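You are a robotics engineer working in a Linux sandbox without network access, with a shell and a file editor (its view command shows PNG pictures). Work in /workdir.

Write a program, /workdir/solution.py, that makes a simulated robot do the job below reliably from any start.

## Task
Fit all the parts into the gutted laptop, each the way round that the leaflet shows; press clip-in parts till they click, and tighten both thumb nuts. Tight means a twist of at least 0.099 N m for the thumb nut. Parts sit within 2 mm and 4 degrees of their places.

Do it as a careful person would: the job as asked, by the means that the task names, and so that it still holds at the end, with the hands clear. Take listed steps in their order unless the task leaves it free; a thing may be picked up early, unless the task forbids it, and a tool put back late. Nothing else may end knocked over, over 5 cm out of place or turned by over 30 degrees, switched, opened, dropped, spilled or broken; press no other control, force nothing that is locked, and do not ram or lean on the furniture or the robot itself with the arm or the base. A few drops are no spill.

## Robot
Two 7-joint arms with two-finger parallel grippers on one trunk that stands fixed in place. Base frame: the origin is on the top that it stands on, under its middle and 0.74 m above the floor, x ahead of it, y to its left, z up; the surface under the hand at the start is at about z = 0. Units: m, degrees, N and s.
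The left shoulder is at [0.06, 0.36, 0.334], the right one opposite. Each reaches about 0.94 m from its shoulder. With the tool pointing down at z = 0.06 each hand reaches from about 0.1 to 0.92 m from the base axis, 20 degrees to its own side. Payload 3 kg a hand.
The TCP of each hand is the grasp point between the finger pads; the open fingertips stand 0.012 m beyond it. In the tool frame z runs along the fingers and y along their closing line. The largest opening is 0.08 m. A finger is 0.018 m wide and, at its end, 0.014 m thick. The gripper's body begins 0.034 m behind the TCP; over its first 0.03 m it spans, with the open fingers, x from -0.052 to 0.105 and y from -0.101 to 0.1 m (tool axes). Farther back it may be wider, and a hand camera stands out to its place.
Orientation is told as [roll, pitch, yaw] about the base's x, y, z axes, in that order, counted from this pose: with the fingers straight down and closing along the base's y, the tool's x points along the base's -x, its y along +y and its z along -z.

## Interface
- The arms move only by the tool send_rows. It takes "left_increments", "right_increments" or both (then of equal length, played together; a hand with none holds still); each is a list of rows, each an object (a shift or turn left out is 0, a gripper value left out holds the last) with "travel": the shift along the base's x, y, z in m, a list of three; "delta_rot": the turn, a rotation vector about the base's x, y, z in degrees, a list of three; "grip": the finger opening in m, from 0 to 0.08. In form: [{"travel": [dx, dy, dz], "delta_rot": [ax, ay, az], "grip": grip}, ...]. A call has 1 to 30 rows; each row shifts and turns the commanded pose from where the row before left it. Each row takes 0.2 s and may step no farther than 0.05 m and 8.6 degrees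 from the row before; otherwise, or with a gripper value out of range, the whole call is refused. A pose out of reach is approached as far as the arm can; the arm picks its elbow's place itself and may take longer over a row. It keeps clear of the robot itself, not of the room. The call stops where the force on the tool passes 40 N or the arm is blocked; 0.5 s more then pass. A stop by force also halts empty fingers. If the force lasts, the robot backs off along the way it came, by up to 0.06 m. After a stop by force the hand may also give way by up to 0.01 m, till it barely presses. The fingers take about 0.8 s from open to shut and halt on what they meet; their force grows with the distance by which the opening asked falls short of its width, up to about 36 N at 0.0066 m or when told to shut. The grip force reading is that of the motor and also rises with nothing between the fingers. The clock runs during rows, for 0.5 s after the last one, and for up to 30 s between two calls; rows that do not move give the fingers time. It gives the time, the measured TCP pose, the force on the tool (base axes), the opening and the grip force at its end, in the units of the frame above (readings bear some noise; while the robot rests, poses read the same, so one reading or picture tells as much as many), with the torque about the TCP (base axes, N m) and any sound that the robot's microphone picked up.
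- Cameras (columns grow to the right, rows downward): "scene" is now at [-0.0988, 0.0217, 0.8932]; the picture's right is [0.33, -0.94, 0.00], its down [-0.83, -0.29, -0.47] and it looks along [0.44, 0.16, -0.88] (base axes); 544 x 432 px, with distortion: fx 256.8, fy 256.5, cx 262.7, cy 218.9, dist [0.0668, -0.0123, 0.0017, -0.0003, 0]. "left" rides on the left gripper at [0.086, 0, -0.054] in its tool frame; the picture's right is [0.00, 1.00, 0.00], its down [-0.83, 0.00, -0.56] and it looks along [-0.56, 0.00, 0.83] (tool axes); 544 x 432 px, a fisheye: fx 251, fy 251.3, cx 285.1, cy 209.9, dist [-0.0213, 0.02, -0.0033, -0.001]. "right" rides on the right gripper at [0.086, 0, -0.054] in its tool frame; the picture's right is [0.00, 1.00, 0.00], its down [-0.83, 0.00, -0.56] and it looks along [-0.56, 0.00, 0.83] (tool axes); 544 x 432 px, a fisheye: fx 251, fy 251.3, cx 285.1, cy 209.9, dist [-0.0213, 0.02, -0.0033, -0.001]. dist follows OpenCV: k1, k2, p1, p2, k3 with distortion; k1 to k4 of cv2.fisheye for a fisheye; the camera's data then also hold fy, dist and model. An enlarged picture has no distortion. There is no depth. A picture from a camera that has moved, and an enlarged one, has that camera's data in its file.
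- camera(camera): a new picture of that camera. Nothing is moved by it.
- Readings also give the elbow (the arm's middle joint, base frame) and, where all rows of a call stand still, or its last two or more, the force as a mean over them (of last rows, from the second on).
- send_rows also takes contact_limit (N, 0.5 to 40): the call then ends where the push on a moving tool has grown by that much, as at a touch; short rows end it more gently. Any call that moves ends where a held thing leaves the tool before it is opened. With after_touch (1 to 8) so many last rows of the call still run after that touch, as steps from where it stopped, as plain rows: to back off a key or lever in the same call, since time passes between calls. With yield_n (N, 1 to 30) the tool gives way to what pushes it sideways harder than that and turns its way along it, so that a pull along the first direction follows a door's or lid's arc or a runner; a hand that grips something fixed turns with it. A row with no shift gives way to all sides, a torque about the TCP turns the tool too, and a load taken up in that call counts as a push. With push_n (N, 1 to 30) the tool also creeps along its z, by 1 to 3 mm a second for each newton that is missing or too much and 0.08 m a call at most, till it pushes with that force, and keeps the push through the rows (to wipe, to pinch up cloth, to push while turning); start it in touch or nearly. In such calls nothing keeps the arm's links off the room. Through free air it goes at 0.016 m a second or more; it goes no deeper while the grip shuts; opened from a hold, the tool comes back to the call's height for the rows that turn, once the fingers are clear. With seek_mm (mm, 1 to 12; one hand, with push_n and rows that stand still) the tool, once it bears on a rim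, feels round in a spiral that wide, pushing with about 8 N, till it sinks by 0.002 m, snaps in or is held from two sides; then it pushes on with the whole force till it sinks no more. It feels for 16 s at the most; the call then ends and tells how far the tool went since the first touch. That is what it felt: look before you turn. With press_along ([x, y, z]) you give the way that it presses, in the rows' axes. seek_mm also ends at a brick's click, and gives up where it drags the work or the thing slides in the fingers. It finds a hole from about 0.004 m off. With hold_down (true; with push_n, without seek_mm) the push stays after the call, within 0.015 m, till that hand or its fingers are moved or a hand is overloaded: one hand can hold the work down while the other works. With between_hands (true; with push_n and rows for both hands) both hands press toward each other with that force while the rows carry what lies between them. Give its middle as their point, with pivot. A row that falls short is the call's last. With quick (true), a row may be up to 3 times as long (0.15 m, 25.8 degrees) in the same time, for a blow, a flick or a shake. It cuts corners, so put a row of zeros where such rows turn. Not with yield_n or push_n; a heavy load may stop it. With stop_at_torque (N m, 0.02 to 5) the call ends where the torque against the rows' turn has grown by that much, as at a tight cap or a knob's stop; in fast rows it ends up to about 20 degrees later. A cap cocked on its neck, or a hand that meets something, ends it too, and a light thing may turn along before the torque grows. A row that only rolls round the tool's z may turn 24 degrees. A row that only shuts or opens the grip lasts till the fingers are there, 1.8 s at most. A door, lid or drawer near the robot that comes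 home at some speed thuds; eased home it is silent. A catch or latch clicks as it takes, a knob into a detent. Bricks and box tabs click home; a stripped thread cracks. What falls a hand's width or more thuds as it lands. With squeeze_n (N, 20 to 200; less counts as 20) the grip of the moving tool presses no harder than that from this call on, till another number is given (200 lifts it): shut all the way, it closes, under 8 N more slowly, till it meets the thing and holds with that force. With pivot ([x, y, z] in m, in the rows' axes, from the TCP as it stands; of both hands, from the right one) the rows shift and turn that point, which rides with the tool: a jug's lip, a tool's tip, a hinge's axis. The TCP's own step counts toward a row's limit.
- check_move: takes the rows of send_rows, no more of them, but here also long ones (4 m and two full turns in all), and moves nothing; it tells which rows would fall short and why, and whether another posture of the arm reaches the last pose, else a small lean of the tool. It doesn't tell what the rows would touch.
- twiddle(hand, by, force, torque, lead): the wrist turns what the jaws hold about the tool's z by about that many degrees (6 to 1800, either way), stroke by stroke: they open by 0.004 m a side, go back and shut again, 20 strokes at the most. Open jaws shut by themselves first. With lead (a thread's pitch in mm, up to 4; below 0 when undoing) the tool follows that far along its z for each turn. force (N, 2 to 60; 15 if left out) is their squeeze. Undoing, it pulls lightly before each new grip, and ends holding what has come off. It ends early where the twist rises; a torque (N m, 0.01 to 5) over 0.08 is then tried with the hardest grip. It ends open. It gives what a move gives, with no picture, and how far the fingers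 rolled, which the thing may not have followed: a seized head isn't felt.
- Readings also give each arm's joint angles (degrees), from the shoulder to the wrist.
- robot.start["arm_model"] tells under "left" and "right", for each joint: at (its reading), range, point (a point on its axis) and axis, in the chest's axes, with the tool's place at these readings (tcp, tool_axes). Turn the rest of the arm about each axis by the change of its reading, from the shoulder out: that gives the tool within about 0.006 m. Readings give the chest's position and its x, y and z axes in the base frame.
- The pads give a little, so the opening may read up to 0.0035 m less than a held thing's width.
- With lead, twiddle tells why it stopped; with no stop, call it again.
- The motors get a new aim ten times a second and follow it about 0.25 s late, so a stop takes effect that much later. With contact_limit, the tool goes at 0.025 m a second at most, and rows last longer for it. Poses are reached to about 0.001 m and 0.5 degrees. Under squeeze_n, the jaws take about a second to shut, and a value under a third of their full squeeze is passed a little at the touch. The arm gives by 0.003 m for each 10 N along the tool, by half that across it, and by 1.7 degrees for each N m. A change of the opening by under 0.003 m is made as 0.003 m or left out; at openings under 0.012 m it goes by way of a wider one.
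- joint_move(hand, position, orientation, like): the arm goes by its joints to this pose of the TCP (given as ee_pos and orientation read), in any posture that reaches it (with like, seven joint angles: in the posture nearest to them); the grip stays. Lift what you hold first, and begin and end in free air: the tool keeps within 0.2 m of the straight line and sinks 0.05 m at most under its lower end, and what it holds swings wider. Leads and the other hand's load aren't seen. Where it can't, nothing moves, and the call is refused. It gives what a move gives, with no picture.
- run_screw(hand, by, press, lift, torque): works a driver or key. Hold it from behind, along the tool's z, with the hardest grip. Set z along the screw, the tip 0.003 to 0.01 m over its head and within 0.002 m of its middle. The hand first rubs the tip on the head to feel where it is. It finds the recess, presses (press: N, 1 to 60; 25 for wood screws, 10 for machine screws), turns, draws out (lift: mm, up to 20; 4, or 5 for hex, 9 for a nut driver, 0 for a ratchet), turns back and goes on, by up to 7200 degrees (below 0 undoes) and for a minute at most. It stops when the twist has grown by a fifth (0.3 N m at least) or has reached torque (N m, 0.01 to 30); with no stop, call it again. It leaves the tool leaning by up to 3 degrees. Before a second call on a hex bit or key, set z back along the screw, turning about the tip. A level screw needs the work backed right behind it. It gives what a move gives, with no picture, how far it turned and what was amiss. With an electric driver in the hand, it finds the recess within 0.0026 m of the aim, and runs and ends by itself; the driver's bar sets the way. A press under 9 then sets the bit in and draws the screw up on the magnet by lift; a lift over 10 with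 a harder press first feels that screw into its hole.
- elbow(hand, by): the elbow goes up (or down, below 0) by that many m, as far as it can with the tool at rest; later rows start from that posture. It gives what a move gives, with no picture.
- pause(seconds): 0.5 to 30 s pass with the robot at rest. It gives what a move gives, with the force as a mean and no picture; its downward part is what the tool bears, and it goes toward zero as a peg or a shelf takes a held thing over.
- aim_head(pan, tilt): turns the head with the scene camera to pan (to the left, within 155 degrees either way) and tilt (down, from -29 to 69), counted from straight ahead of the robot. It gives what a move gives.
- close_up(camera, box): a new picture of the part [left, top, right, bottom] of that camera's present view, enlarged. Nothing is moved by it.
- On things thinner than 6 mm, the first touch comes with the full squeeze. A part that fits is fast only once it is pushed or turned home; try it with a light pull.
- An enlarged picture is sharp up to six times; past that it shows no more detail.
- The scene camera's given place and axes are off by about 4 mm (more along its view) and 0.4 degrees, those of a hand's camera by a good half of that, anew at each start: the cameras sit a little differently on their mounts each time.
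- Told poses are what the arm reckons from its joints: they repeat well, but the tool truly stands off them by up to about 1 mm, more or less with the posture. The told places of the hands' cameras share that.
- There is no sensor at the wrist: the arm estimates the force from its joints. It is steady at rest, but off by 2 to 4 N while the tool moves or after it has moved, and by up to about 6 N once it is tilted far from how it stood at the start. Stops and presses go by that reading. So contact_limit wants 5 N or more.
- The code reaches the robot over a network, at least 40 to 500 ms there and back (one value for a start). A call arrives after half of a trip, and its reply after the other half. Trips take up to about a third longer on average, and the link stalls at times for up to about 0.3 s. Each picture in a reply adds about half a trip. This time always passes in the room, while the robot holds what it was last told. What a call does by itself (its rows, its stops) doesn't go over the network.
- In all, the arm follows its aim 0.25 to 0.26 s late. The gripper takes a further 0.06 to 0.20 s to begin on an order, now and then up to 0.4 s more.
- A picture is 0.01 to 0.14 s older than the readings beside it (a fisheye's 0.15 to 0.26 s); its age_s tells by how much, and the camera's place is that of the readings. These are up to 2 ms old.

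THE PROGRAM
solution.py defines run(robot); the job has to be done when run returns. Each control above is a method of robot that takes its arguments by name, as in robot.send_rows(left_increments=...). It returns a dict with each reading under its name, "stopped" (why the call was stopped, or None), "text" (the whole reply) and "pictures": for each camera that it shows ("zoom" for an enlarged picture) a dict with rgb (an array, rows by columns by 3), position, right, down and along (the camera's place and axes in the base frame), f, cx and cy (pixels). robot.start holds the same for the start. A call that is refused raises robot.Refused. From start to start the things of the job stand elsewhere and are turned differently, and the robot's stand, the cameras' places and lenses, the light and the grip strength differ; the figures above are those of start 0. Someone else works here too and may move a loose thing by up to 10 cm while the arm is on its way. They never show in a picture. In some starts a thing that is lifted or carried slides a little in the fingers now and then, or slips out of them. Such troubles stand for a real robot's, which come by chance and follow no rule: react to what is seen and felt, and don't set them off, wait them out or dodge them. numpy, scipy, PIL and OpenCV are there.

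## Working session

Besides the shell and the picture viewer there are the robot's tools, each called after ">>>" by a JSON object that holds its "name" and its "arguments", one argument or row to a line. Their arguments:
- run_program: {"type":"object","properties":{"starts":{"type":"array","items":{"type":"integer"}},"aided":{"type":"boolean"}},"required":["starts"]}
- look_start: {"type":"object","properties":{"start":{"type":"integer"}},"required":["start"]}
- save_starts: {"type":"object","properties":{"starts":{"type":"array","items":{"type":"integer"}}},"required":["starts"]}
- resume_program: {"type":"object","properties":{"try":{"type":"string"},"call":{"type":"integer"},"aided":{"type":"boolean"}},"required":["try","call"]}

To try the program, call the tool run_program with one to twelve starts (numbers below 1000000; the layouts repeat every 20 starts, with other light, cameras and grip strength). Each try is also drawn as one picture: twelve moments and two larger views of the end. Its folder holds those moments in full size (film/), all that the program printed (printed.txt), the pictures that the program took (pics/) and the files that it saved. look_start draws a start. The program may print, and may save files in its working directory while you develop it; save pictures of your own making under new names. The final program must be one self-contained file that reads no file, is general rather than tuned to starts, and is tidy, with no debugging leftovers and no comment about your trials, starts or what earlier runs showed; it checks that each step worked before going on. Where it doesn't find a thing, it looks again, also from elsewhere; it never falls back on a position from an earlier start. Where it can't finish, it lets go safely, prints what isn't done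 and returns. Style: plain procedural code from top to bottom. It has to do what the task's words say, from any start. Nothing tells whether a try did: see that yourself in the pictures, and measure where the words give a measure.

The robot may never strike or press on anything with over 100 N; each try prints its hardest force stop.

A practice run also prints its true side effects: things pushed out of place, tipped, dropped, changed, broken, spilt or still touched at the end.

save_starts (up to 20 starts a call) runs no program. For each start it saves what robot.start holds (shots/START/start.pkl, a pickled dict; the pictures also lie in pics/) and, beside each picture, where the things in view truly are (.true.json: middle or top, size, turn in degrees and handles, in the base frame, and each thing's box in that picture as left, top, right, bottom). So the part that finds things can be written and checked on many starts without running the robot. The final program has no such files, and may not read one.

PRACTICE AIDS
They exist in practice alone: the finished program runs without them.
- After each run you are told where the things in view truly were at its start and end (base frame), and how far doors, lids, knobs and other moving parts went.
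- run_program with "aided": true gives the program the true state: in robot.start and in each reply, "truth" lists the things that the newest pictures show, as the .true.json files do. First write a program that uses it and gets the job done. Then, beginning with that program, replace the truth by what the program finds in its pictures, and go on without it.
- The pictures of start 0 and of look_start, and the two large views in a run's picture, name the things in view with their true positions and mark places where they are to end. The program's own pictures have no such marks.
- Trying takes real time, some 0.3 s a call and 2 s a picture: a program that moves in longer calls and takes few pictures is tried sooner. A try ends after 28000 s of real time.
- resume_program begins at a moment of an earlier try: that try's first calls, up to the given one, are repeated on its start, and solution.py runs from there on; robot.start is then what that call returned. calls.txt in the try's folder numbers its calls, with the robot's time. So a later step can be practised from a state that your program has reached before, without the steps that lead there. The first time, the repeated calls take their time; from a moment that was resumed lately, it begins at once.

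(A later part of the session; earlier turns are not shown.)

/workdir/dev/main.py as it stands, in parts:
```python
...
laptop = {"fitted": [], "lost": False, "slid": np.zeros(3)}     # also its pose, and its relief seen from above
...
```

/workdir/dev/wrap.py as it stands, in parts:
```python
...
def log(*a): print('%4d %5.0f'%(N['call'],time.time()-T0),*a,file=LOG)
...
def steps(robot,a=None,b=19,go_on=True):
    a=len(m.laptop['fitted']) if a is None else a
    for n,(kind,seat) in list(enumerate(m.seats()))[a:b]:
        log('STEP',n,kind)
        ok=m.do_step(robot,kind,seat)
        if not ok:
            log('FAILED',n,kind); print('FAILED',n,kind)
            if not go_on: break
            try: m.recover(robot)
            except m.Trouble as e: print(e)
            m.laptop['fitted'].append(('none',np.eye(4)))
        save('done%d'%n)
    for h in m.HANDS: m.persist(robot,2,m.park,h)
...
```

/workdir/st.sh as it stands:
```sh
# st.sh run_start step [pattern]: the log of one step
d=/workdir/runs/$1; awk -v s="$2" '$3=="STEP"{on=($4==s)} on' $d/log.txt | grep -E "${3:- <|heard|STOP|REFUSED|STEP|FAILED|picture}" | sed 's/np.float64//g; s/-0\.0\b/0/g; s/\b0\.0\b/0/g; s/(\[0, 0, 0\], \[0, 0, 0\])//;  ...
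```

>>> {"name": "run_program", "arguments": {
  "starts": [1,3,7,8,9,10,12,13,14,15,16,17]
}}

```text
start 1: the program ran to its end; ended at 275 s after 169 calls; force stops 0; side effects: lap board is still touched; picture: runs/050_start1/film.png
truly, at the start (base frame, m): gutted laptop middle [0.296, 0.153, 0.009], turned -93.0 degrees; main board middle [0.177, 0.535, 0.018], turned -169.0 degrees; heat sink middle [0.379, 0.459, 0.009], turned -79.0 degrees; cooling fan middle [0.319, 0.701, 0.005], turned -114.0 degrees; port board middle [0.524, -0.017, 0.005], turned 170.0 degrees; laptop speaker middle [0.555, -0.175, 0.005], turned -68.0 degrees; laptop speaker middle [0.359, -0.115, 0.005], turned 141.0 degrees; processor middle [0.145, -0.186, 0.015], turned -66.0 degrees; ram module middle [0.11, -0.121, 0.016], turned -66.0 degrees; ram module middle [0.167, -0.096, 0.016], turned -66.0 degrees; solid state stick middle [0.208, -0.185, 0.016], turned -66.0 degrees; wifi card middle [0.169, -0.241, 0.016], turned -66.0 degrees; coin cell middle [0.233, -0.252, 0.016], turned -66.0 degrees; thumb nut middle [0.384, -0.172, 0.005], turned 27.0 degrees; thumb nut middle [0.446, -0.064, 0.005], turned -48.0 degrees; hinge cover middle [0.443, -0.186, 0.005], turned 112.0 degrees
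truly, at the end (base frame, m): gutted laptop middle [0.296, 0.153, 0.009], turned -93.0 degrees; main board middle [0.327, 0.119, 0.058], turned -93.0 degrees; heat sink middle [0.379, 0.459, 0.009], turned -79.0 degrees; cooling fan middle [0.319, 0.701, 0.005], turned -114.0 degrees; port board middle [0.524, -0.017, 0.005], turned 170.0 degrees; laptop speaker middle [0.555, -0.175, 0.005], turned -68.0 degrees; laptop speaker middle [0.359, -0.115, 0.005], turned 141.0 degrees; processor middle [0.145, -0.186, 0.015], turned -66.0 degrees; ram module middle [0.11, -0.121, 0.016], turned -66.0 degrees; ram module middle [0.167, -0.096, 0.016], turned -66.0 degrees; solid state stick middle [0.208, -0.185, 0.016], turned -66.0 degrees; wifi card middle [0.169, -0.241, 0.016], turned -66.0 degrees; coin cell middle [0.233, -0.252, 0.016], turned -66.0 degrees; thumb nut middle [0.384, -0.172, 0.005], turned 27.0 degrees; thumb nut middle [0.446, -0.064, 0.005], turned -48.0 degrees; charging jack middle [0.066, 0.031, 0.006], turned -139.0 degrees
ble: the left hand has no clear way to its aim.
Trouble: the left hand has no clear way to its aim.
FAILED 13 hinge cover
the left hand has no clear way to its aim
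Trouble: the left hand has no clear way to its aim.
Trouble: the left hand has no clear way to its aim.
Trouble: the left hand has no clear way to its aim.
Trouble: the left hand has no clear way to its aim.
Trouble: the left hand has no clear way to its aim.
Trouble: the left hand has no clear way to its aim.
Trouble: the left hand has no clear way to its aim.
FAILED 14 charging jack
the left hand has no clear way to its aim
Trouble: the left hand has no clear way to its aim.
Trouble: the left hand has no clear way to its aim.
Trouble: the left hand has no clear way to its aim.
Trouble: the left hand has no clear way to its aim.
Trouble: the left hand has no clear way to its aim.
Trouble: the left hand has no clear way to its aim.
Trouble: the left hand has no clear way to its aim.
FAILED 15 hard disk
the left hand has no clear way to its aim
Trouble: the left hand has no clear way to its aim.
Trouble: the left hand has no clear way to its aim.
Trouble: the left hand has no clear way to its aim.
Trouble: the left hand has no clear way to its aim.
Trouble: the left hand has no clear way to its aim.
Trouble: the left hand has no clear way to its aim.
Trouble: the left hand has no clear way to its aim.
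FAILED 16 battery
the left hand has no clear way to its aim
Trouble: the left hand has no clear way to its aim.
Trouble: the left hand has no clear way to its aim.
Trouble: the left hand has no clear way to its aim.
Trouble: the left hand has no clear way to its aim.
Trouble: the left hand has no clear way to its aim.
Trouble: the left hand has no clear way to its aim.
Trouble: the left hand has no clear way to its aim.
FAILED 17 speaker
the left hand has no clear way to its aim
Trouble: the left hand has no clear way to its aim.
Trouble: the left hand has no clear way to its aim.
Trouble: the left hand has no clear way to its aim.
Trouble: the left hand has no clear way to its aim.
Trouble: the left hand has no clear way to its aim.
Trouble: the left hand has no clear way to its aim.
Trouble: the left hand has no clear way to its aim.
FAILED 18 speaker
the left hand has no clear way to its aim
Trouble: the left hand has no clear way to its aim.
Trouble: the left hand has no clear way to its aim.
Trouble: the left hand has no clear way to its aim.
Trouble: the left hand has no clear way to its aim.

start 3: the program ran to its end; ended at 2840 s after 1619 calls; force stops 1, the hardest at 40 N; side effects: none; picture: runs/050_start3/film.png
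truly, at the start (base frame, m): gutted laptop middle [0.313, 0.307, 0.009], turned -84.0 degrees; main board middle [0.37, 0.798, 0.015], turned -62.0 degrees; heat sink middle [0.399, 0.591, 0.009], turned -76.0 degrees; cooling fan middle [0.395, 0.715, 0.005], turned -86.0 degrees; port board middle [0.19, -0.179, 0.005], turned -180.0 degrees; laptop speaker middle [0.672, 0.173, 0.005], turned 44.0 degrees; laptop speaker middle [0.474, -0.061, 0.005], turned -111.0 degrees; processor middle [0.252, -0.027, 0.015], turned -89.0 degrees; ram module middle [0.244, 0.047, 0.016], turned -89.0 degrees; ram module middle [0.306, 0.048, 0.016], turned -89.0 degrees; solid state stick middle [0.31, -0.05, 0.016], turned -89.0 degrees; wifi card middle [0.253, -0.087, 0.016], turned -89.0 degrees; coin cell middle [0.307, -0.122, 0.016], turned -89.0 degrees; thumb nut middle [0.564, 0.029, 0.005], turned 115.0 degrees; thumb nut middle [0.391, -0.169, 0.005], turned 146.0 degrees; charging jack middle [0.525, 0.044, 0.006], turned -143.0 degrees
truly, at the end (base frame, m): gutted laptop middle [0.345, 0.31, 0.009], turned -85.0 degrees; main board middle [0.382, 0.281, 0.022], turned -85.0 degrees; heat sink middle [0.395, 0.401, 0.019], turned -85.0 degrees; cooling fan middle [0.389, 0.437, 0.015], turned -85.0 degrees; port board middle [0.328, 0.446, 0.017], turned -84.0 degrees; laptop speaker middle [0.287, 0.157, 0.015], turned -85.0 degrees; laptop speaker middle [0.263, 0.452, 0.015], turned 95.0 degrees; processor middle [0.392, 0.35, 0.019], turned -85.0 degrees; ram module middle [0.361, 0.241, 0.02], turned -85.0 degrees; ram module middle [0.411, 0.246, 0.02], turned -85.0 degrees; solid state stick middle [0.337, 0.334, 0.02], turned -85.0 degrees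; wifi card middle [0.417, 0.195, 0.02], turned -85.0 degrees; coin cell middle [0.367, 0.191, 0.02], turned -85.0 degrees; thumb nut middle [0.362, 0.348, 0.028], turned 109.0 degrees; thumb nut middle [0.422, 0.353, 0.028], turned 141.0 degrees; charging jack middle [0.429, 0.159, 0.016], turned -85.0 degrees
Trouble: the laptop is not where it was.
Trouble: the right hand fell short of its aim.

start 7: the program ran to its end; ended at 2768 s after 1623 calls; force stops 1, the hardest at 40 N; side effects: none; picture: runs/050_start7/film.png
truly, at the start (base frame, m): gutted laptop middle [0.331, 0.413, 0.009], turned -91.0 degrees; main board middle [0.082, 0.645, 0.009], turned -97.0 degrees; heat sink middle [0.432, 0.68, 0.009], turned -84.0 degrees; cooling fan middle [0.445, 0.82, 0.005], turned 88.0 degrees; port board middle [0.339, -0.066, 0.005], turned -7.0 degrees; laptop speaker middle [0.44, 0.046, 0.005], turned -145.0 degrees; laptop speaker middle [0.095, 0.031, 0.005], turned -57.0 degrees; processor middle [0.249, 0.088, 0.015], turned -90.0 degrees; ram module middle [0.243, 0.162, 0.016], turned -90.0 degrees; ram module middle [0.305, 0.162, 0.016], turned -90.0 degrees; solid state stick middle [0.307, 0.064, 0.016], turned -90.0 degrees; wifi card middle [0.249, 0.028, 0.016], turned -90.0 degrees; coin cell middle [0.303, -0.008, 0.016], turned -90.0 degrees; thumb nut middle [0.128, 0.215, 0.005], turned -151.0 degrees; thumb nut middle [0.606, -0.012, 0.005], turned -149.0 degrees; charging jack middle [0.184, 0.059, 0.006], turned 53.0 degrees
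truly, at the end (base frame, m): gutted laptop middle [0.334, 0.414, 0.009], turned -90.0 degrees; main board middle [0.368, 0.382, 0.022], turned -90.0 degrees; heat sink middle [0.392, 0.501, 0.019], turned -91.0 degrees; cooling fan middle [0.389, 0.537, 0.015], turned -90.0 degrees; port board middle [0.329, 0.552, 0.017], turned -90.0 degrees; laptop speaker middle [0.265, 0.562, 0.015], turned -90.0 degrees; laptop speaker middle [0.263, 0.266, 0.015], turned -90.0 degrees; processor middle [0.384, 0.45, 0.019], turned -90.0 degrees; ram module middle [0.344, 0.345, 0.02], turned -90.0 degrees; ram module middle [0.394, 0.344, 0.02], turned -90.0 degrees; solid state stick middle [0.328, 0.439, 0.02], turned -90.0 degrees; wifi card middle [0.396, 0.293, 0.02], turned -90.0 degrees; coin cell middle [0.346, 0.294, 0.02], turned -91.0 degrees; thumb nut middle [0.414, 0.45, 0.028], turned -71.0 degrees; thumb nut middle [0.354, 0.45, 0.028], turned -153.0 degrees; hinge cover middle [0.439, 0.357, 0.015], turned -90.0 degrees
Trouble: the left hand was stopped: stopped in row 6 (left hand): the force on the tool passed its limit at 40 N (the readings are from after the stop); the commanded pose is now the measured one.
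Trouble: the laptop is not where it was.

start 8: the program ran to its end; ended at 2957 s after 1571 calls; force stops 0; side effects: none; picture: runs/050_start8/film.png
truly, at the start (base frame, m): gutted laptop middle [0.295, 0.211, 0.009], turned -89.0 degrees; heat sink middle [0.372, 0.48, 0.009], turned -80.0 degrees; port board middle [0.448, -0.158, 0.005], turned 58.0 degrees; laptop speaker middle [0.474, -0.062, 0.005], turned 118.0 degrees; laptop speaker middle [0.111, 0.123, 0.005], turned 19.0 degrees; processor middle [0.207, -0.132, 0.015], turned -91.0 degrees; ram module middle [0.202, -0.058, 0.016], turned -91.0 degrees; ram module middle [0.264, -0.059, 0.016], turned -91.0 degrees; solid state stick middle [0.265, -0.157, 0.016], turned -91.0 degrees; wifi card middle [0.207, -0.192, 0.016], turned -91.0 degrees; coin cell middle [0.26, -0.229, 0.016], turned -91.0 degrees; thumb nut middle [0.559, 0.042, 0.005], turned 111.0 degrees; charging jack middle [0.397, -0.039, 0.006], turned -176.0 degrees; hinge cover middle [0.355, 0.007, 0.005], turned 179.0 degrees; hinge cover middle [0.299, -0.292, 0.005], turned 134.0 degrees; slim hard disk middle [0.445, -0.276, 0.004], turned 87.0 degrees
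truly, at the end (base frame, m): gutted laptop middle [0.336, 0.213, 0.009], turned -91.0 degrees; main board middle [0.37, 0.181, 0.022], turned -91.0 degrees; heat sink middle [0.396, 0.298, 0.019], turned -91.0 degrees; cooling fan middle [0.392, 0.335, 0.015], turned -91.0 degrees; port board middle [0.332, 0.35, 0.017], turned -89.0 degrees; laptop speaker middle [0.264, 0.066, 0.015], turned 89.0 degrees; laptop speaker middle [0.268, 0.361, 0.015], turned 89.0 degrees; ram module middle [0.345, 0.143, 0.02], turned -91.0 degrees; ram module middle [0.395, 0.142, 0.02], turned -91.0 degrees; solid state stick middle [0.33, 0.237, 0.02], turned -91.0 degrees; wifi card middle [0.396, 0.091, 0.02], turned -91.0 degrees; thumb nut middle [0.357, 0.249, 0.028], turned -110.0 degrees; charging jack middle [0.406, 0.054, 0.016], turned -91.0 degrees; hinge cover middle [0.441, 0.154, 0.015], turned -91.0 degrees; hinge cover middle [0.442, 0.268, 0.015], turned -91.0 degrees; slim hard disk middle [0.265, 0.129, 0.014], turned -91.0 degrees

start 9: the program ran to its end; ended at 2881 s after 1706 calls; force stops 1, the hardest at 40 N; side effects: none; picture: runs/050_start9/film.png
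truly, at the start (base frame, m): gutted laptop middle [0.318, 0.51, 0.009], turned -89.0 degrees; main board middle [0.148, 0.834, 0.016], turned -16.0 degrees; heat sink middle [0.41, 0.814, 0.009], turned -100.0 degrees; cooling fan middle [0.227, 0.99, 0.005], turned -127.0 degrees; port board middle [0.524, 0.023, 0.005], turned -128.0 degrees; laptop speaker middle [0.489, 0.323, 0.005], turned -77.0 degrees; laptop speaker middle [0.367, -0.024, 0.005], turned 92.0 degrees; processor middle [0.228, 0.169, 0.015], turned -95.0 degrees; ram module middle [0.229, 0.243, 0.016], turned -95.0 degrees; ram module middle [0.29, 0.238, 0.016], turned -95.0 degrees; solid state stick middle [0.284, 0.14, 0.016], turned -95.0 degrees; wifi card middle [0.223, 0.109, 0.016], turned -95.0 degrees; coin cell middle [0.274, 0.069, 0.016], turned -95.0 degrees; thumb nut middle [0.083, 0.496, 0.005], turned 141.0 degrees; thumb nut middle [0.443, 0.152, 0.005], turned 83.0 degrees; charging jack middle [0.439, 0.212, 0.006], turned -140.0 degrees
truly, at the end (base frame, m): gutted laptop middle [0.348, 0.511, 0.009], turned -89.0 degrees; main board middle [0.383, 0.48, 0.022], turned -89.0 degrees; heat sink middle [0.405, 0.599, 0.019], turned -89.0 degrees; cooling fan middle [0.4, 0.635, 0.015], turned -89.0 degrees; port board middle [0.339, 0.648, 0.017], turned -88.0 degrees; laptop speaker middle [0.281, 0.362, 0.015], turned 91.0 degrees; laptop speaker middle [0.275, 0.657, 0.015], turned -89.0 degrees; processor middle [0.397, 0.548, 0.019], turned -89.0 degrees; ram module middle [0.359, 0.442, 0.02], turned -89.0 degrees; ram module middle [0.409, 0.443, 0.02], turned -89.0 degrees; solid state stick middle [0.342, 0.535, 0.02], turned -89.0 degrees; wifi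 card middle [0.412, 0.392, 0.02], turned -89.0 degrees; coin cell middle [0.362, 0.391, 0.02], turned 146.0 degrees; thumb nut middle [0.427, 0.549, 0.028], turned 2.0 degrees; thumb nut middle [0.367, 0.548, 0.028], turned 72.0 degrees; charging jack middle [0.423, 0.354, 0.016], turned -89.0 degrees
Trouble: the right hand has no clear way to its aim.
Trouble: the right hand has no clear way to its aim.
Trouble: the right hand has no clear way to its aim.
Trouble: the fingers do not get behind the laptop's wall.
Trouble: the left hand has no clear way to its aim.
Trouble: the left hand has no clear way to its aim.
Trouble: the left hand has no clear way to its aim.
Trouble: the left hand has no clear way to its aim.
Trouble: the left hand has no clear way to its aim.
Trouble: the left hand has no clear way to its aim.
FAILED 15 hard disk
Trouble: the left hand was stopped: stopped in row 15 (left hand): the force on the tool passed its limit at 40 N (the readings are from after the stop); the commanded pose is now the measured one.

start 10: the program ran to its end; ended at 3353 s after 1896 calls; force stops 1, the hardest at 40 N; side effects: none; picture: runs/050_start10/film.png
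truly, at the start (base frame, m): gutted laptop middle [0.289, 0.047, 0.009], turned -90.0 degrees; main board middle [0.291, 0.545, 0.016], turned -40.0 degrees; heat sink middle [0.351, 0.315, 0.009], turned -81.0 degrees; cooling fan middle [0.345, 0.482, 0.005], turned -81.0 degrees; port board middle [0.453, -0.299, 0.005], turned 17.0 degrees; laptop speaker middle [0.353, -0.449, 0.005], turned -113.0 degrees; laptop speaker middle [0.45, -0.199, 0.005], turned 46.0 degrees; processor middle [0.204, -0.274, 0.015], turned -88.0 degrees; ram module middle [0.195, -0.2, 0.016], turned -88.0 degrees; ram module middle [0.257, -0.198, 0.016], turned -88.0 degrees; solid state stick middle [0.263, -0.295, 0.016], turned -88.0 degrees; wifi card middle [0.207, -0.334, 0.016], turned -88.0 degrees; coin cell middle [0.262, -0.368, 0.016], turned -88.0 degrees; charging jack middle [0.134, -0.081, 0.006], turned -49.0 degrees; hinge cover middle [0.074, -0.219, 0.005], turned -47.0 degrees; hinge cover middle [0.015, -0.093, 0.005], turned -140.0 degrees
truly, at the end (base frame, m): gutted laptop middle [0.287, 0.047, 0.009], turned -90.0 degrees; main board middle [0.322, 0.016, 0.022], turned -90.0 degrees; heat sink middle [0.344, 0.134, 0.019], turned -89.0 degrees; cooling fan middle [0.34, 0.17, 0.015], turned -89.0 degrees; port board middle [0.28, 0.184, 0.017], turned -90.0 degrees; laptop speaker middle [0.216, 0.194, 0.015], turned -90.0 degrees; laptop speaker middle [0.218, -0.101, 0.015], turned 90.0 degrees; ram module middle [0.298, -0.023, 0.02], turned -90.0 degrees; ram module middle [0.348, -0.022, 0.02], turned -90.0 degrees; solid state stick middle [0.281, 0.071, 0.02], turned -90.0 degrees; wifi card middle [0.35, -0.073, 0.02], turned -90.0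 degrees; coin cell middle [0.3, -0.074, 0.02], turned -118.0 degrees; hinge cover middle [0.392, 0.105, 0.015], turned -90.0 degrees; hinge cover middle [0.015, -0.093, 0.005], turned -140.0 degrees; slim hard disk middle [0.218, -0.038, 0.014], turned -90.0 degrees; flat battery pack middle [0.217, 0.091, 0.015], turned -90.0 degrees
Trouble: the left hand has no clear way to its aim.
Trouble: the fingers met something on their way to the thumb nut.
Trouble: the left hand has no clear way to its aim.
Trouble: the left hand has no clear way to its aim.
Trouble: the left hand has no clear way to its aim.
Trouble: the left hand has no clear way to its aim.
Trouble: the left hand has no clear way to its aim.
Trouble: the left hand has no clear way to its aim.
Trouble: the left hand has no clear way to its aim.
FAILED 13 hinge cover

start 12: the program ran to its end; ended at 5023 s after 3689 calls; force stops 6, the hardest at 40 N; side effects: none; picture: runs/050_start12/film.png
truly, at the start (base frame, m): gutted laptop middle [0.346, 0.073, 0.009], turned -92.0 degrees; main board middle [0.367, 0.551, 0.015], turned -81.0 degrees; heat sink middle [0.405, 0.342, 0.009], turned -90.0 degrees; cooling fan middle [0.407, 0.461, 0.005], turned -86.0 degrees; port board middle [0.376, -0.249, 0.005], turned -109.0 degrees; laptop speaker middle [0.631, -0.024, 0.005], turned 178.0 degrees; laptop speaker middle [0.517, -0.058, 0.005], turned 101.0 degrees; processor middle [0.244, -0.274, 0.015], turned -91.0 degrees; ram module middle [0.239, -0.2, 0.016], turned -91.0 degrees; ram module middle [0.301, -0.201, 0.016], turned -91.0 degrees; solid state stick middle [0.301, -0.299, 0.016], turned -91.0 degrees; wifi card middle [0.242, -0.334, 0.016], turned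 -91.0 degrees; coin cell middle [0.295, -0.371, 0.016], turned -91.0 degrees; thumb nut middle [0.516, 0.0, 0.005], turned -167.0 degrees; charging jack middle [0.178, -0.274, 0.006], turned -15.0 degrees; hinge cover middle [0.294, -0.444, 0.005], turned 147.0 degrees
truly, at the end (base frame, m): gutted laptop middle [0.346, 0.073, 0.009], turned -92.0 degrees; main board middle [0.368, 0.549, 0.009], turned -81.0 degrees; heat sink middle [0.413, 0.164, 0.014], turned -91.0 degrees; cooling fan middle [0.403, 0.194, 0.015], turned -92.0 degrees; port board middle [0.344, 0.21, 0.017], turned -91.0 degrees; laptop speaker middle [0.272, -0.074, 0.015], turned -92.0 degrees; laptop speaker middle [0.281, 0.222, 0.015], turned 88.0 degrees; ram module middle [0.354, 0.002, 0.012], turned -92.0 degrees; ram module middle [0.405, 0.003, 0.012], turned -91.0 degrees; solid state stick middle [0.348, 0.089, 0.012], turned -89.0 degrees; wifi card middle [0.408, -0.052, 0.013], turned -94.0 degrees; coin cell middle [0.354, -0.05, 0.012], turned -65.0 degrees; thumb nut middle [0.393, 0.363, 0.005], turned -135.0 degrees; hinge cover middle [0.453, 0.126, 0.015], turned 88.0 degrees; hinge cover middle [0.449, 0.012, 0.015], turned -92.0 degrees; slim hard disk middle [0.273, -0.01, 0.014], turned -92.0 degrees
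2 solid state stick
Trouble: the wifi card does not go home.
Trouble: the wifi card does not go home.
Trouble: the wifi card does not lie right in its place.
Trouble: the fingers met something on their way to the wifi card.
Trouble: the fingers met something on their way to the wifi card.
Trouble: the wifi card does not lie right in its place.
Trouble: the fingers met something on their way to the wifi card.
FAILED 3 wifi card
Trouble: the ram module does not go home.
Trouble: the ram module does not go home.
Trouble: the ram module does not go home.
Trouble: the ram module does not lie right in its place.
Trouble: the ram module does not go home.
Trouble: the ram module does not lie right in its place.
Trouble: the ram module does not go home.
FAILED 4 ram module
Trouble: the ram module does not go home.
Trouble: the ram module does not lie right in its place.
Trouble: the fingers met something on their way to the ram module.
Trouble: the fingers met something on their way to the ram module.
Trouble: the ram module does not go home.
Trouble: the ram module does not go home.
Trouble: the ram module does not go home.
FAILED 5 ram module
Trouble: the coin cell does not lie right in its place.
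Trouble: the fingers met something on their way to the coin cell.
Trouble: the fingers met something on their way to the coin cell.
Trouble: the fingers met something on their way to the coin cell.
Trouble: the fingers met something on their way to the coin cell.
Trouble: the fingers met something on their way to the coin cell.
Trouble: the coin cell does not lie right in its place.
FAILED 6 coin cell
Looking all over the table for the cooling fan.
Trouble: the thumb nut does not lie right in its place.
Trouble: the thumb nut is not where it was.
Trouble: the thumb nut does not lie right in its place.
Trouble: the thumb nut is not where it was.
Trouble: the thumb nut does not lie right in its place.
Trouble: the thumb nut does not lie right in its place.
Trouble: the thumb nut is not where it was.
FAILED 10 thumb nut
Trouble: the thumb nut does not lie right in its place.
Trouble: the thumb nut does not lie right in its place.
Trouble: the thumb nut is not where it was.
Trouble: the thumb nut is not where it was.
Trouble: the thumb nut does not lie right in its place.
Trouble: the thumb nut does not lie right in its place.
Trouble: the thumb nut is not where it was.
FAILED 11 thumb nut
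Trouble: the laptop is not where it was.
Looking all over the table for the speaker.

start 13: the program ran to its end; ended at 3018 s after 1905 calls; force stops 1, the hardest at 40 N; side effects: none; picture: runs/050_start13/film.png
truly, at the start (base frame, m): gutted laptop middle [0.285, 0.26, 0.009], turned -90.0 degrees; main board middle [0.124, 0.599, 0.016], turned 142.0 degrees; heat sink middle [0.354, 0.567, 0.009], turned -100.0 degrees; cooling fan middle [0.348, 0.776, 0.005], turned 142.0 degrees; port board middle [0.4, -0.081, 0.005], turned -16.0 degrees; laptop speaker middle [0.45, 0.033, 0.005], turned -60.0 degrees; laptop speaker middle [0.556, -0.127, 0.005], turned -150.0 degrees; processor middle [0.245, -0.059, 0.015], turned -86.0 degrees; ram module middle [0.234, 0.014, 0.016], turned -86.0 degrees; ram module middle [0.296, 0.019, 0.016], turned -86.0 degrees; solid state stick middle [0.305, -0.079, 0.016], turned -86.0 degrees; wifi card middle [0.25, -0.119, 0.016], turned -86.0 degrees; coin cell middle [0.306, -0.151, 0.016], turned -86.0 degrees; thumb nut middle [0.058, -0.123, 0.005], turned -68.0 degrees; charging jack middle [-0.034, 0.077, 0.006], turned 153.0 degrees; hinge cover middle [0.43, 0.247, 0.005], turned 71.0 degrees
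truly, at the end (base frame, m): gutted laptop middle [0.311, 0.261, 0.009], turned -91.0 degrees; main board middle [0.344, 0.229, 0.022], turned -91.0 degrees; heat sink middle [0.37, 0.347, 0.019], turned -91.0 degrees; cooling fan middle [0.368, 0.383, 0.015], turned -91.0 degrees; port board middle [0.308, 0.398, 0.017], turned -91.0 degrees; laptop speaker middle [0.244, 0.411, 0.015], turned -92.0 degrees; laptop speaker middle [0.237, 0.115, 0.015], turned -91.0 degrees; ram module middle [0.319, 0.191, 0.02], turned -91.0 degrees; ram module middle [0.369, 0.19, 0.02], turned -91.0 degrees; solid state stick middle [0.305, 0.286, 0.02], turned -91.0 degrees; wifi card middle [0.37, 0.139, 0.02], turned -91.0 degrees; coin cell middle [0.32, 0.14, 0.02], turned -86.0 degrees; charging jack middle [-0.034, 0.077, 0.006], turned 153.0 degrees; hinge cover middle [0.417, 0.316, 0.015], turned -91.0 degrees; hinge cover middle [0.414, 0.202, 0.015], turned 89.0 degrees; slim hard disk middle [0.239, 0.178, 0.014], turned -91.0 degrees
er hand: the right hand has no clear way to its aim.
Looking with the other hand: the right arm cannot get out of the way.
Looking with the other hand: the right hand has no clear way to its aim.
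Looking with the other hand: the right arm cannot get out of the way.
Looking with the other hand: the right arm cannot get out of the way.
Looking all over the table for the charging jack.
Trouble: the right hand has no clear way to its aim.
Looking with the other hand: the right hand has no clear way to its aim.
Looking with the other hand: the right arm cannot get out of the way.
Looking with the other hand: the right hand has no clear way to its aim.
Looking with the other hand: the right arm cannot get out of the way.
Looking all over the table for the charging jack.
Part of the table is not seen: the right arm cannot get out of the way
Part of the table is not seen: the right arm cannot get out of the way
Part of the table is not seen: the right arm cannot get out of the way
Part of the table is not seen: the right arm cannot get out of the way
Part of the table is not seen: the right arm cannot get out of the way
Part of the table is not seen: the right arm cannot get out of the way
Trouble: the left camera does not see the table.
Looking all over the table for the charging jack.
Part of the table is not seen: the right arm cannot get out of the way
Part of the table is not seen: the right arm cannot get out of the way
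Part of the table is not seen: the right arm cannot get out of the way
Part of the table is not seen: the right arm cannot get out of the way
Part of the table is not seen: the right arm cannot get out of the way
Part of the table is not seen: the right arm cannot get out of the way
Trouble: the left camera does not see the table.
Looking all over the table for the charging jack.
Part of the table is not seen: the right arm cannot get out of the way
Part of the table is not seen: the right arm cannot get out of the way
Part of the table is not seen: the right arm cannot get out of the way
Part of the table is not seen: the right arm cannot get out of the way
Part of the table is not seen: the right arm cannot get out of the way
Part of the table is not seen: the right arm cannot get out of the way
Trouble: the left camera does not see the table.
FAILED 14 charging jack
Trouble: the right arm was stopped: stopped (right hand): the held thing left the tool; the commanded pose is now the measured one.
Looking all over the table for the battery.

start 14: the program ran to its end; ended at 2628 s after 1702 calls; force stops 0; side effects: none; picture: runs/050_start14/film.png
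truly, at the start (base frame, m): gutted laptop middle [0.324, 0.324, 0.009], turned -89.0 degrees; main board middle [0.234, 0.754, 0.018], turned 76.0 degrees; heat sink middle [0.431, 0.594, 0.009], turned -105.0 degrees; cooling fan middle [0.427, 0.819, 0.005], turned 167.0 degrees; port board middle [0.407, -0.003, 0.005], turned -126.0 degrees; laptop speaker middle [0.512, -0.089, 0.005], turned -3.0 degrees; laptop speaker middle [0.427, 0.086, 0.005], turned 86.0 degrees; processor middle [0.249, -0.012, 0.015], turned -90.0 degrees; ram module middle [0.243, 0.062, 0.016], turned -90.0 degrees; ram module middle [0.305, 0.062, 0.016], turned -90.0 degrees; solid state stick middle [0.307, -0.036, 0.016], turned -90.0 degrees; wifi card middle [0.249, -0.072, 0.016], turned -90.0 degrees; coin cell middle [0.303, -0.108, 0.016], turned -90.0 degrees; thumb nut middle [0.554, 0.235, 0.005], turned -85.0 degrees; charging jack middle [0.691, 0.17, 0.006], turned -122.0 degrees; hinge cover middle [0.08, -0.087, 0.005], turned -159.0 degrees
truly, at the end (base frame, m): gutted laptop middle [0.362, 0.296, 0.009], turned -89.0 degrees; main board middle [0.397, 0.265, 0.022], turned -89.0 degrees; heat sink middle [0.418, 0.384, 0.019], turned -89.0 degrees; cooling fan middle [0.413, 0.421, 0.015], turned -89.0 degrees; port board middle [0.353, 0.433, 0.017], turned -89.0 degrees; laptop speaker middle [0.289, 0.442, 0.015], turned 91.0 degrees; laptop speaker middle [0.295, 0.147, 0.015], turned 91.0 degrees; processor middle [0.412, 0.333, 0.019], turned -89.0 degrees; ram module middle [0.374, 0.227, 0.02], turned -89.0 degrees; ram module middle [0.424, 0.228, 0.02], turned -89.0 degrees; solid state stick middle [0.356, 0.32, 0.02], turned -89.0 degrees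; wifi card middle [0.427, 0.177, 0.02], turned -89.0 degrees; coin cell middle [0.377, 0.176, 0.02], turned -90.0 degrees; thumb nut middle [0.382, 0.333, 0.028], turned -3.0 degrees; charging jack middle [0.438, 0.14, 0.016], turned -88.0 degrees; hinge cover middle [0.468, 0.242, 0.015], turned -88.0 degrees
Trouble: the right hand does not feel the laptop's floor.
Trouble: the hinge cover has slid too far in the fingers.

start 15: the program ran to its end; ended at 3191 s after 1875 calls; force stops 0; side effects: none; picture: runs/050_start15/film.png
truly, at the start (base frame, m): gutted laptop middle [0.282, 0.206, 0.009], turned -91.0 degrees; main board middle [0.275, 0.706, 0.015], turned 146.0 degrees; heat sink middle [0.331, 0.481, 0.009], turned -95.0 degrees; cooling fan middle [0.378, 0.694, 0.005], turned 7.0 degrees; port board middle [0.303, -0.131, 0.005], turned -106.0 degrees; laptop speaker middle [0.463, -0.188, 0.005], turned -49.0 degrees; laptop speaker middle [0.337, -0.037, 0.005], turned 159.0 degrees; processor middle [0.147, -0.118, 0.015], turned -92.0 degrees; ram module middle [0.144, -0.044, 0.016], turned -92.0 degrees; ram module middle [0.206, -0.045, 0.016], turned -92.0 degrees; solid state stick middle [0.205, -0.143, 0.016], turned -92.0 degrees; wifi card middle [0.146, -0.178, 0.016], turned -92.0 degrees; coin cell middle [0.199, -0.215, 0.016], turned -92.0 degrees; thumb nut middle [0.512, -0.096, 0.005], turned -5.0 degrees; charging jack middle [-0.062, 0.09, 0.006], turned 42.0 degrees; hinge cover middle [0.403, -0.151, 0.005], turned 105.0 degrees
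truly, at the end (base frame, m): gutted laptop middle [0.282, 0.207, 0.009], turned -91.0 degrees; main board middle [0.315, 0.174, 0.022], turned -91.0 degrees; heat sink middle [0.341, 0.293, 0.019], turned -90.0 degrees; cooling fan middle [0.338, 0.328, 0.015], turned -91.0 degrees; port board middle [0.278, 0.344, 0.017], turned -92.0 degrees; laptop speaker middle [0.214, 0.355, 0.015], turned 89.0 degrees; laptop speaker middle [0.209, 0.06, 0.015], turned 89.0 degrees; ram module middle [0.291, 0.137, 0.02], turned -91.0 degrees; ram module middle [0.341, 0.136, 0.02], turned -91.0 degrees; solid state stick middle [0.276, 0.231, 0.02], turned -91.0 degrees; wifi card middle [0.342, 0.085, 0.02], turned -91.0 degrees; coin cell middle [0.292, 0.086, 0.02], turned -33.0 degrees; thumb nut middle [0.512, -0.096, 0.005], turned -5.0 degrees; thumb nut middle [0.009, 0.175, 0.005], turned 88.0 degrees; charging jack middle [0.351, 0.047, 0.016], turned -91.0 degrees; hinge cover middle [0.388, 0.262, 0.015], turned 89.0 degrees
Trouble: the coin cell is not where it was.
Trouble: the cooling fan is not where it was.
Trouble: the right hand has no clear way to its aim.
Trouble: the left hand has no clear way to its aim.
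Trouble: the left hand has no clear way to its aim.
Trouble: the left hand has no clear way to its aim.
Trouble: the left hand has no clear way to its aim.
Trouble: the left hand has no clear way to its aim.
Trouble: the left hand has no clear way to its aim.
FAILED 10 thumb nut
Trouble: the right hand fell short of its aim.
Trouble: the left hand has no clear way to its aim.
Trouble: the left hand has no clear way to its aim.
Trouble: the left hand has no clear way to its aim.
Trouble: the left hand has no clear way to its aim.
Trouble: the left hand has no clear way to its aim.
Trouble: the left hand has no clear way to its aim.
FAILED 11 thumb nut

start 16: the program ran to its end; ended at 2913 s after 1665 calls; force stops 0; side effects: none; picture: runs/050_start16/film.png
truly, at the start (base frame, m): gutted laptop middle [0.281, 0.275, 0.009], turned -90.0 degrees; heat sink middle [0.375, 0.536, 0.009], turned -98.0 degrees; cooling fan middle [0.392, 0.67, 0.005], turned -107.0 degrees; port board middle [0.574, 0.107, 0.005], turned 119.0 degrees; laptop speaker middle [0.357, -0.143, 0.005], turned 106.0 degrees; laptop speaker middle [0.331, -0.246, 0.005], turned 89.0 degrees; processor middle [0.23, -0.036, 0.015], turned -91.0 degrees; ram module middle [0.225, 0.038, 0.016], turned -91.0 degrees; ram module middle [0.287, 0.036, 0.016], turned -91.0 degrees; solid state stick middle [0.287, -0.062, 0.016], turned -91.0 degrees; wifi card middle [0.228, -0.096, 0.016], turned -91.0 degrees; coin cell middle [0.281, -0.133, 0.016], turned -91.0 degrees; thumb nut middle [0.389, 0.012, 0.005], turned -90.0 degrees; charging jack middle [0.373, -0.084, 0.006], turned 120.0 degrees; hinge cover middle [0.162, -0.021, 0.005], turned 67.0 degrees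; hinge cover middle [0.469, 0.042, 0.005], turned -140.0 degrees
truly, at the end (base frame, m): gutted laptop middle [0.321, 0.277, 0.009], turned -92.0 degrees; main board middle [0.354, 0.243, 0.022], turned -92.0 degrees; heat sink middle [0.383, 0.361, 0.019], turned -93.0 degrees; cooling fan middle [0.38, 0.397, 0.015], turned -92.0 degrees; port board middle [0.321, 0.414, 0.017], turned -91.0 degrees; laptop speaker middle [0.245, 0.132, 0.015], turned 87.0 degrees; laptop speaker middle [0.257, 0.427, 0.015], turned -93.0 degrees; ram module middle [0.328, 0.206, 0.02], turned -92.0 degrees; ram module middle [0.378, 0.204, 0.02], turned -92.0 degrees; solid state stick middle [0.316, 0.301, 0.02], turned -92.0 degrees; wifi card middle [0.378, 0.153, 0.02], turned -93.0 degrees; thumb nut middle [0.403, 0.309, 0.028], turned -103.0 degrees; hinge cover middle [0.428, 0.329, 0.015], turned 87.0 degrees; hinge cover middle [0.424, 0.215, 0.015], turned -92.0 degrees; slim hard disk middle [0.248, 0.195, 0.014], turned -92.0 degrees; flat battery pack middle [0.253, 0.324, 0.015], turned -92.0 degrees
Trouble: the thumb nut is not where it was.
Looking all over the table for the thumb nut.

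start 17: the program ran to its end; ended at 2591 s after 1727 calls; force stops 1, the hardest at 40 N; side effects: none; picture: runs/050_start17/film.png
truly, at the start (base frame, m): gutted laptop middle [0.325, 0.42, 0.009], turned -90.0 degrees; main board middle [0.207, 0.735, 0.018], turned -158.0 degrees; heat sink middle [0.438, 0.689, 0.009], turned -106.0 degrees; cooling fan middle [0.403, 0.876, 0.005], turned 6.0 degrees; port board middle [0.052, 0.166, 0.005], turned -114.0 degrees; laptop speaker middle [0.486, 0.099, 0.005], turned -89.0 degrees; laptop speaker middle [0.138, 0.267, 0.005], turned 4.0 degrees; processor middle [0.249, 0.088, 0.015], turned -90.0 degrees; ram module middle [0.243, 0.162, 0.016], turned -90.0 degrees; ram module middle [0.305, 0.162, 0.016], turned -90.0 degrees; solid state stick middle [0.307, 0.064, 0.016], turned -90.0 degrees; wifi card middle [0.249, 0.028, 0.016], turned -90.0 degrees; coin cell middle [0.303, -0.008, 0.016], turned -90.0 degrees; thumb nut middle [0.506, 0.046, 0.005], turned -42.0 degrees; thumb nut middle [0.539, 0.193, 0.005], turned -80.0 degrees; charging jack middle [0.467, 0.199, 0.006], turned -108.0 degrees
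truly, at the end (base frame, m): gutted laptop middle [0.338, 0.42, 0.009], turned -90.0 degrees; main board middle [0.372, 0.389, 0.022], turned -90.0 degrees; heat sink middle [0.395, 0.507, 0.019], turned -90.0 degrees; cooling fan middle [0.391, 0.543, 0.015], turned -90.0 degrees; port board middle [0.332, 0.557, 0.017], turned -90.0 degrees; laptop speaker middle [0.269, 0.272, 0.015], turned -90.0 degrees; laptop speaker middle [0.267, 0.568, 0.015], turned 90.0 degrees; processor middle [0.388, 0.457, 0.019], turned -89.0 degrees; ram module middle [0.398, 0.351, 0.02], turned -90.0 degrees; ram module middle [0.348, 0.351, 0.02], turned -90.0 degrees; solid state stick middle [0.332, 0.444, 0.02], turned -90.0 degrees; wifi card middle [0.401, 0.3, 0.02], turned -90.0 degrees; coin cell middle [0.351, 0.3, 0.02], turned -89.0 degrees; thumb nut middle [0.358, 0.457, 0.028], turned -53.0 degrees; thumb nut middle [0.418, 0.457, 0.028], turned -90.0 degrees; charging jack middle [0.411, 0.262, 0.016], turned -90.0 degrees
Trouble: the right hand was stopped: stopped in row 4 (right hand): the held thing left the tool; the commanded pose is now the measured one.
Trouble: the hinge cover has slid too far in the fingers.
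Trouble: the left hand was stopped: stopped in row 9 (left hand): the force on the tool passed its limit at 40 N (the readings are from after the stop); the commanded pose is now the measured one.
```

```bash
cd /workdir; cat >> dev/wrap.py <<'E'
SAID=[]
def _print(*a):
    t=' '.join(map(str,a)); log('SAY',t); SAID.append((len(m.laptop['fitted']),t))
m.print=_print
def report():
    import collections
    c=collections.Counter((n,t.replace('Trouble: ','').replace('the ','')[:60]) for n,t in SAID)
    print('; '.join('%d %s%s'%(n,t,' x%d'%k if k>1 else '') for (n,t),k in list(c.items())[:12]))
_whole=whole
def whole(robot,b=19):
    try: _whole(robot,b)
    finally: report()
E
sed -i 's/            if not go_on: break/            if not go_on or n==0: break/' dev/wrap.py
W=170 sh st.sh 050_start1 0 '.' | grep -v ' fit ' | sed -n '14,48p'
```

```text
133 send l ([-0.1, -0.1, -13.2], [0.2, 0.3, 0]) (197.3 539.0 56.8) [-0.4, 0, -168.0] F [-0.9, -0.2, -0.4] gap 0.0576 gf 0.2 
134 send l ([-0.5, 0.6, -10.0]) (196.8 540.2 46.8) [-0.4, 0, -168.1] F [-0.3, 0.4, 1.8] gap 0.0576 gf 0 
135 send l ([0, -0.3, -0.5]) (196.8 540.2 46.9) [-0.4, 0, -168.1] F [-0.5, 0.6, 1.6] gap 0.0576 gf 0 
136 send l ([0, -0.3, -0.5]) (196.7 540.1 45.7) [-0.4, 0, -168.1] F [-0.9, -0.2, 1.8] gap 0.0576 gf 0.1 
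137 picture 32 left [0.193 0.536 0.016] 0.14607668173876456
138 send l (196.7 540.1 45.7) [-0.4, 0, -168.1] F [-0.9, -0.3, 2.1] gap 0.0376 gf 0 
139 send l ([0.1, -0.9, -3.5]) (196.6 539.4 41.8) [-0.4, 0, -168.1] F [-1.3, -0.4, 2.3] gap 0.0376 gf 0.1 
140 send l ([0.2, -0.3, -3.5]) (197.2 538.8 38.2) [-0.4, 0, -168.1] F [-1.0, -0.2, 0.9] gap 0.0376 gf 0.1 
141 send l ([-0.3, 0.2, -3.5]) (197.0 538.7 35.0) [-0.4, 0, -168.1] F [-1.0, 0.3, 1.4] gap 0.0376 gf 0.1 
142 send l ([0, 0.3, -3.5]) (197.1 538.8 31.5) [-0.4, 0, -168.1] F [-1.1, 0.2, 2.2] gap 0.0376 gf 0.1 
143 send l ([-0.2, 0.2, -1.2]) (197.1 538.9 29.9) [-0.4, 0, -168.1] F [-1.1, -0.5, 2.0] gap 0.0376 gf 0 
144 send l (197.1 538.9 29.8) [-0.4, 0, -168.1] F [-0.9, -0.6, 2.0] gap 0.0316 gf 0.2 
145 send l (197.1 538.9 29.8) [-0.4, 0, -168.1] F [-1.0, -0.5, 2.0] gap 0.0296 gf 19.1 
146 send l (197.1 538.9 29.8) [-0.4, 0, -168.1] F [-1.0, -0.6, 1.9] gap 0.0294 gf 31.9 
147 send l ([0, -0.1, 12.0]) (196.5 539.0 42.3) [-0.4, 0, -168.1] F [-0.7, -1.2, -2.2] gap 0.0294 gf 32.3 
148 send l ([0, -0.2, 27.7]) (196.5 538.9 69.6) [-0.4, 0.1, -168.1] F [0, 0.2, -2.7] gap 0.0294 gf 32.3 
149 picture 33 left [0.193 0.536 0.056] 0.14607668173876456
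149 <pick (-0.15 -0.10 -0.44 | -0.48 -0.01 -0.20)
149 CHECKPOINT picked0 call 149
150 joint_move REFUSED it found no way there; nothing moved
150 joint_move REFUSED it found no way there; nothing moved
150 join l 3.0 (253.3 614.8 83.6) [-13.2, 1.4, 137.2] F [-1.4, -0.1, -2.6] gap 0.0294 gf 32.3 
151 join l 8.0 (335.7 616.7 112.5) [-16.4, -6.4, 81.7] F [-2.6, 0.6, -1.7] gap 0.0294 gf 32.5 
152 join l 1.0 (383.3 519.6 149.5) [0.1, 0, -26.8] F [-1.4, 1.4, -2.3] gap 0.0294 gf 32.7 
153 join l 0 (388.8 246.1 150.3) [-0.6, 0.1, -72.5] F [-0.3, 0.8, -1.3] gap 0.0294 gf 32.3 
154 join l 5.0 (329.5 138.6 70.2) [-0.6, 0, -93.0] F [-1.1, 1.3, -1.1] gap 0.0294 gf 32.6 
155 picture 34 left [0.332 0.134 0.056] 0.14607668173876456
156 picture 35 left [0.33 0.151 0.013] 0.12
157 send l ([-1.6, 0.2, -8.0], [-0.1, 0, 0.4]) (327.3 138.5 61.9) [-0.6, 0, -92.4] F [-0.7, 0.6, -0.7] gap 0.0294 gf 32.5 
158 send l ([0.5, 0.2, -4.0]) (328.1 138.6 57.8) [-0.6, 0, -92.4] F [-1.4, 0.6, -0.5] gap 0.0294 gf 32.7 
159 send l ([-0.2, 0.1, -3.6]) (327.9 139.0 54.4) [-0.6, 0, -92.4] F [-1.2, 0.6, -0.6] gap 0.0294 gf 32.3 
160 picture 36 left [0.33 0.134 0.04 ] 0.14607668173876456
161 picture 37 left [0.329 0.151 0.012] 0.12
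162 send l ([0, -0.1, -4.0]) (327.8 139.2 50.0) [-0.6, 0, -92.4] F [-1.0, 0.6, 0.1] gap 0.0294 gf 32.1 
163 send l ([0.1, -0.3, -4.0]) (327.9 138.6 46.7) [-0.6, 0, -92.4] F [-0.5, -0.7, -0.5] gap 0.0294 gf 32.1 
```

```bash
cd /workdir && W=190 sh st.sh 050_start1 0 '.' | sed -n '/^163 /,$p' | head -32
```

```text
163 send l ([0.1, -0.3, -4.0]) (327.9 138.6 46.7) [-0.6, 0, -92.4] F [-0.5, -0.7, -0.5] gap 0.0294 gf 32.1 
164 send l ([0, 0.2, -3.2]) (328.2 138.5 43.3) [-0.6, 0, -92.4] F [-0.9, 0.1, 0.4] gap 0.0294 gf 32.1 
165 picture 38 left [0.33 0.134 0.029] 0.14607668173876456
165 fit check_load v 38 (327.93 119.33 23.44 | -0.03 0.07 -92.15) d (-0.00 0.79 -0.04 | 0.19 -0.02 0.28) ±(0.09 0.08 0.11 | 0.16 0.12 0.07) share 0.84
165 fit check_load v 38 (328.00 119.32 23.37 | -0.09 0.14 -92.11) d (0.00 0.86 -0.11 | 0.13 0.04 0.32) ±(0.09 0.08 0.14 | 0.17 0.14 0.07) share 0.84
165 fit check_load v 38 (328.00 119.31 23.35 | -0.09 0.15 -92.11) d (0.01 0.87 -0.14 | 0.13 0.06 0.32) ±(0.10 0.08 0.14 | 0.17 0.14 0.07) share 0.84
166 picture 39 left [0.329 0.151 0.013] 0.12
166 fit measure_laptop v 39 (294.92 152.93 -0.30 | 0.15 -0.11 -92.36) d (-0.01 -0.12 0.03 | 0.03 -0.01 0.02) ±(0.22 0.26 0.23 | 0.10 0.11 0.11) share 0.33
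166 <set_in TROUBLE the laptop is not where it was
166 <fit_part TROUBLE the laptop is not where it was
167 send l ([0.3, 0, 26.7]) (328.1 138.8 69.3) [-0.6, 0, -92.4] F [-0.4, -0.4, -2.4] gap 0.0294 gf 32.3 
167 <lay_down TROUBLE the left hand has no clear way to its aim
167 <lay_down TROUBLE the left hand has no clear way to its aim
167 <lay_down TROUBLE the left hand has no clear way to its aim
167 <lay_down TROUBLE the left hand has no clear way to its aim
167 <lay_down TROUBLE the left hand has no clear way to its aim
167 <lay_down TROUBLE the left hand has no clear way to its aim
167 FAILED 0 main board
167 <lay_down TROUBLE the left hand has no clear way to its aim
167 CHECKPOINT done0 call 167
```

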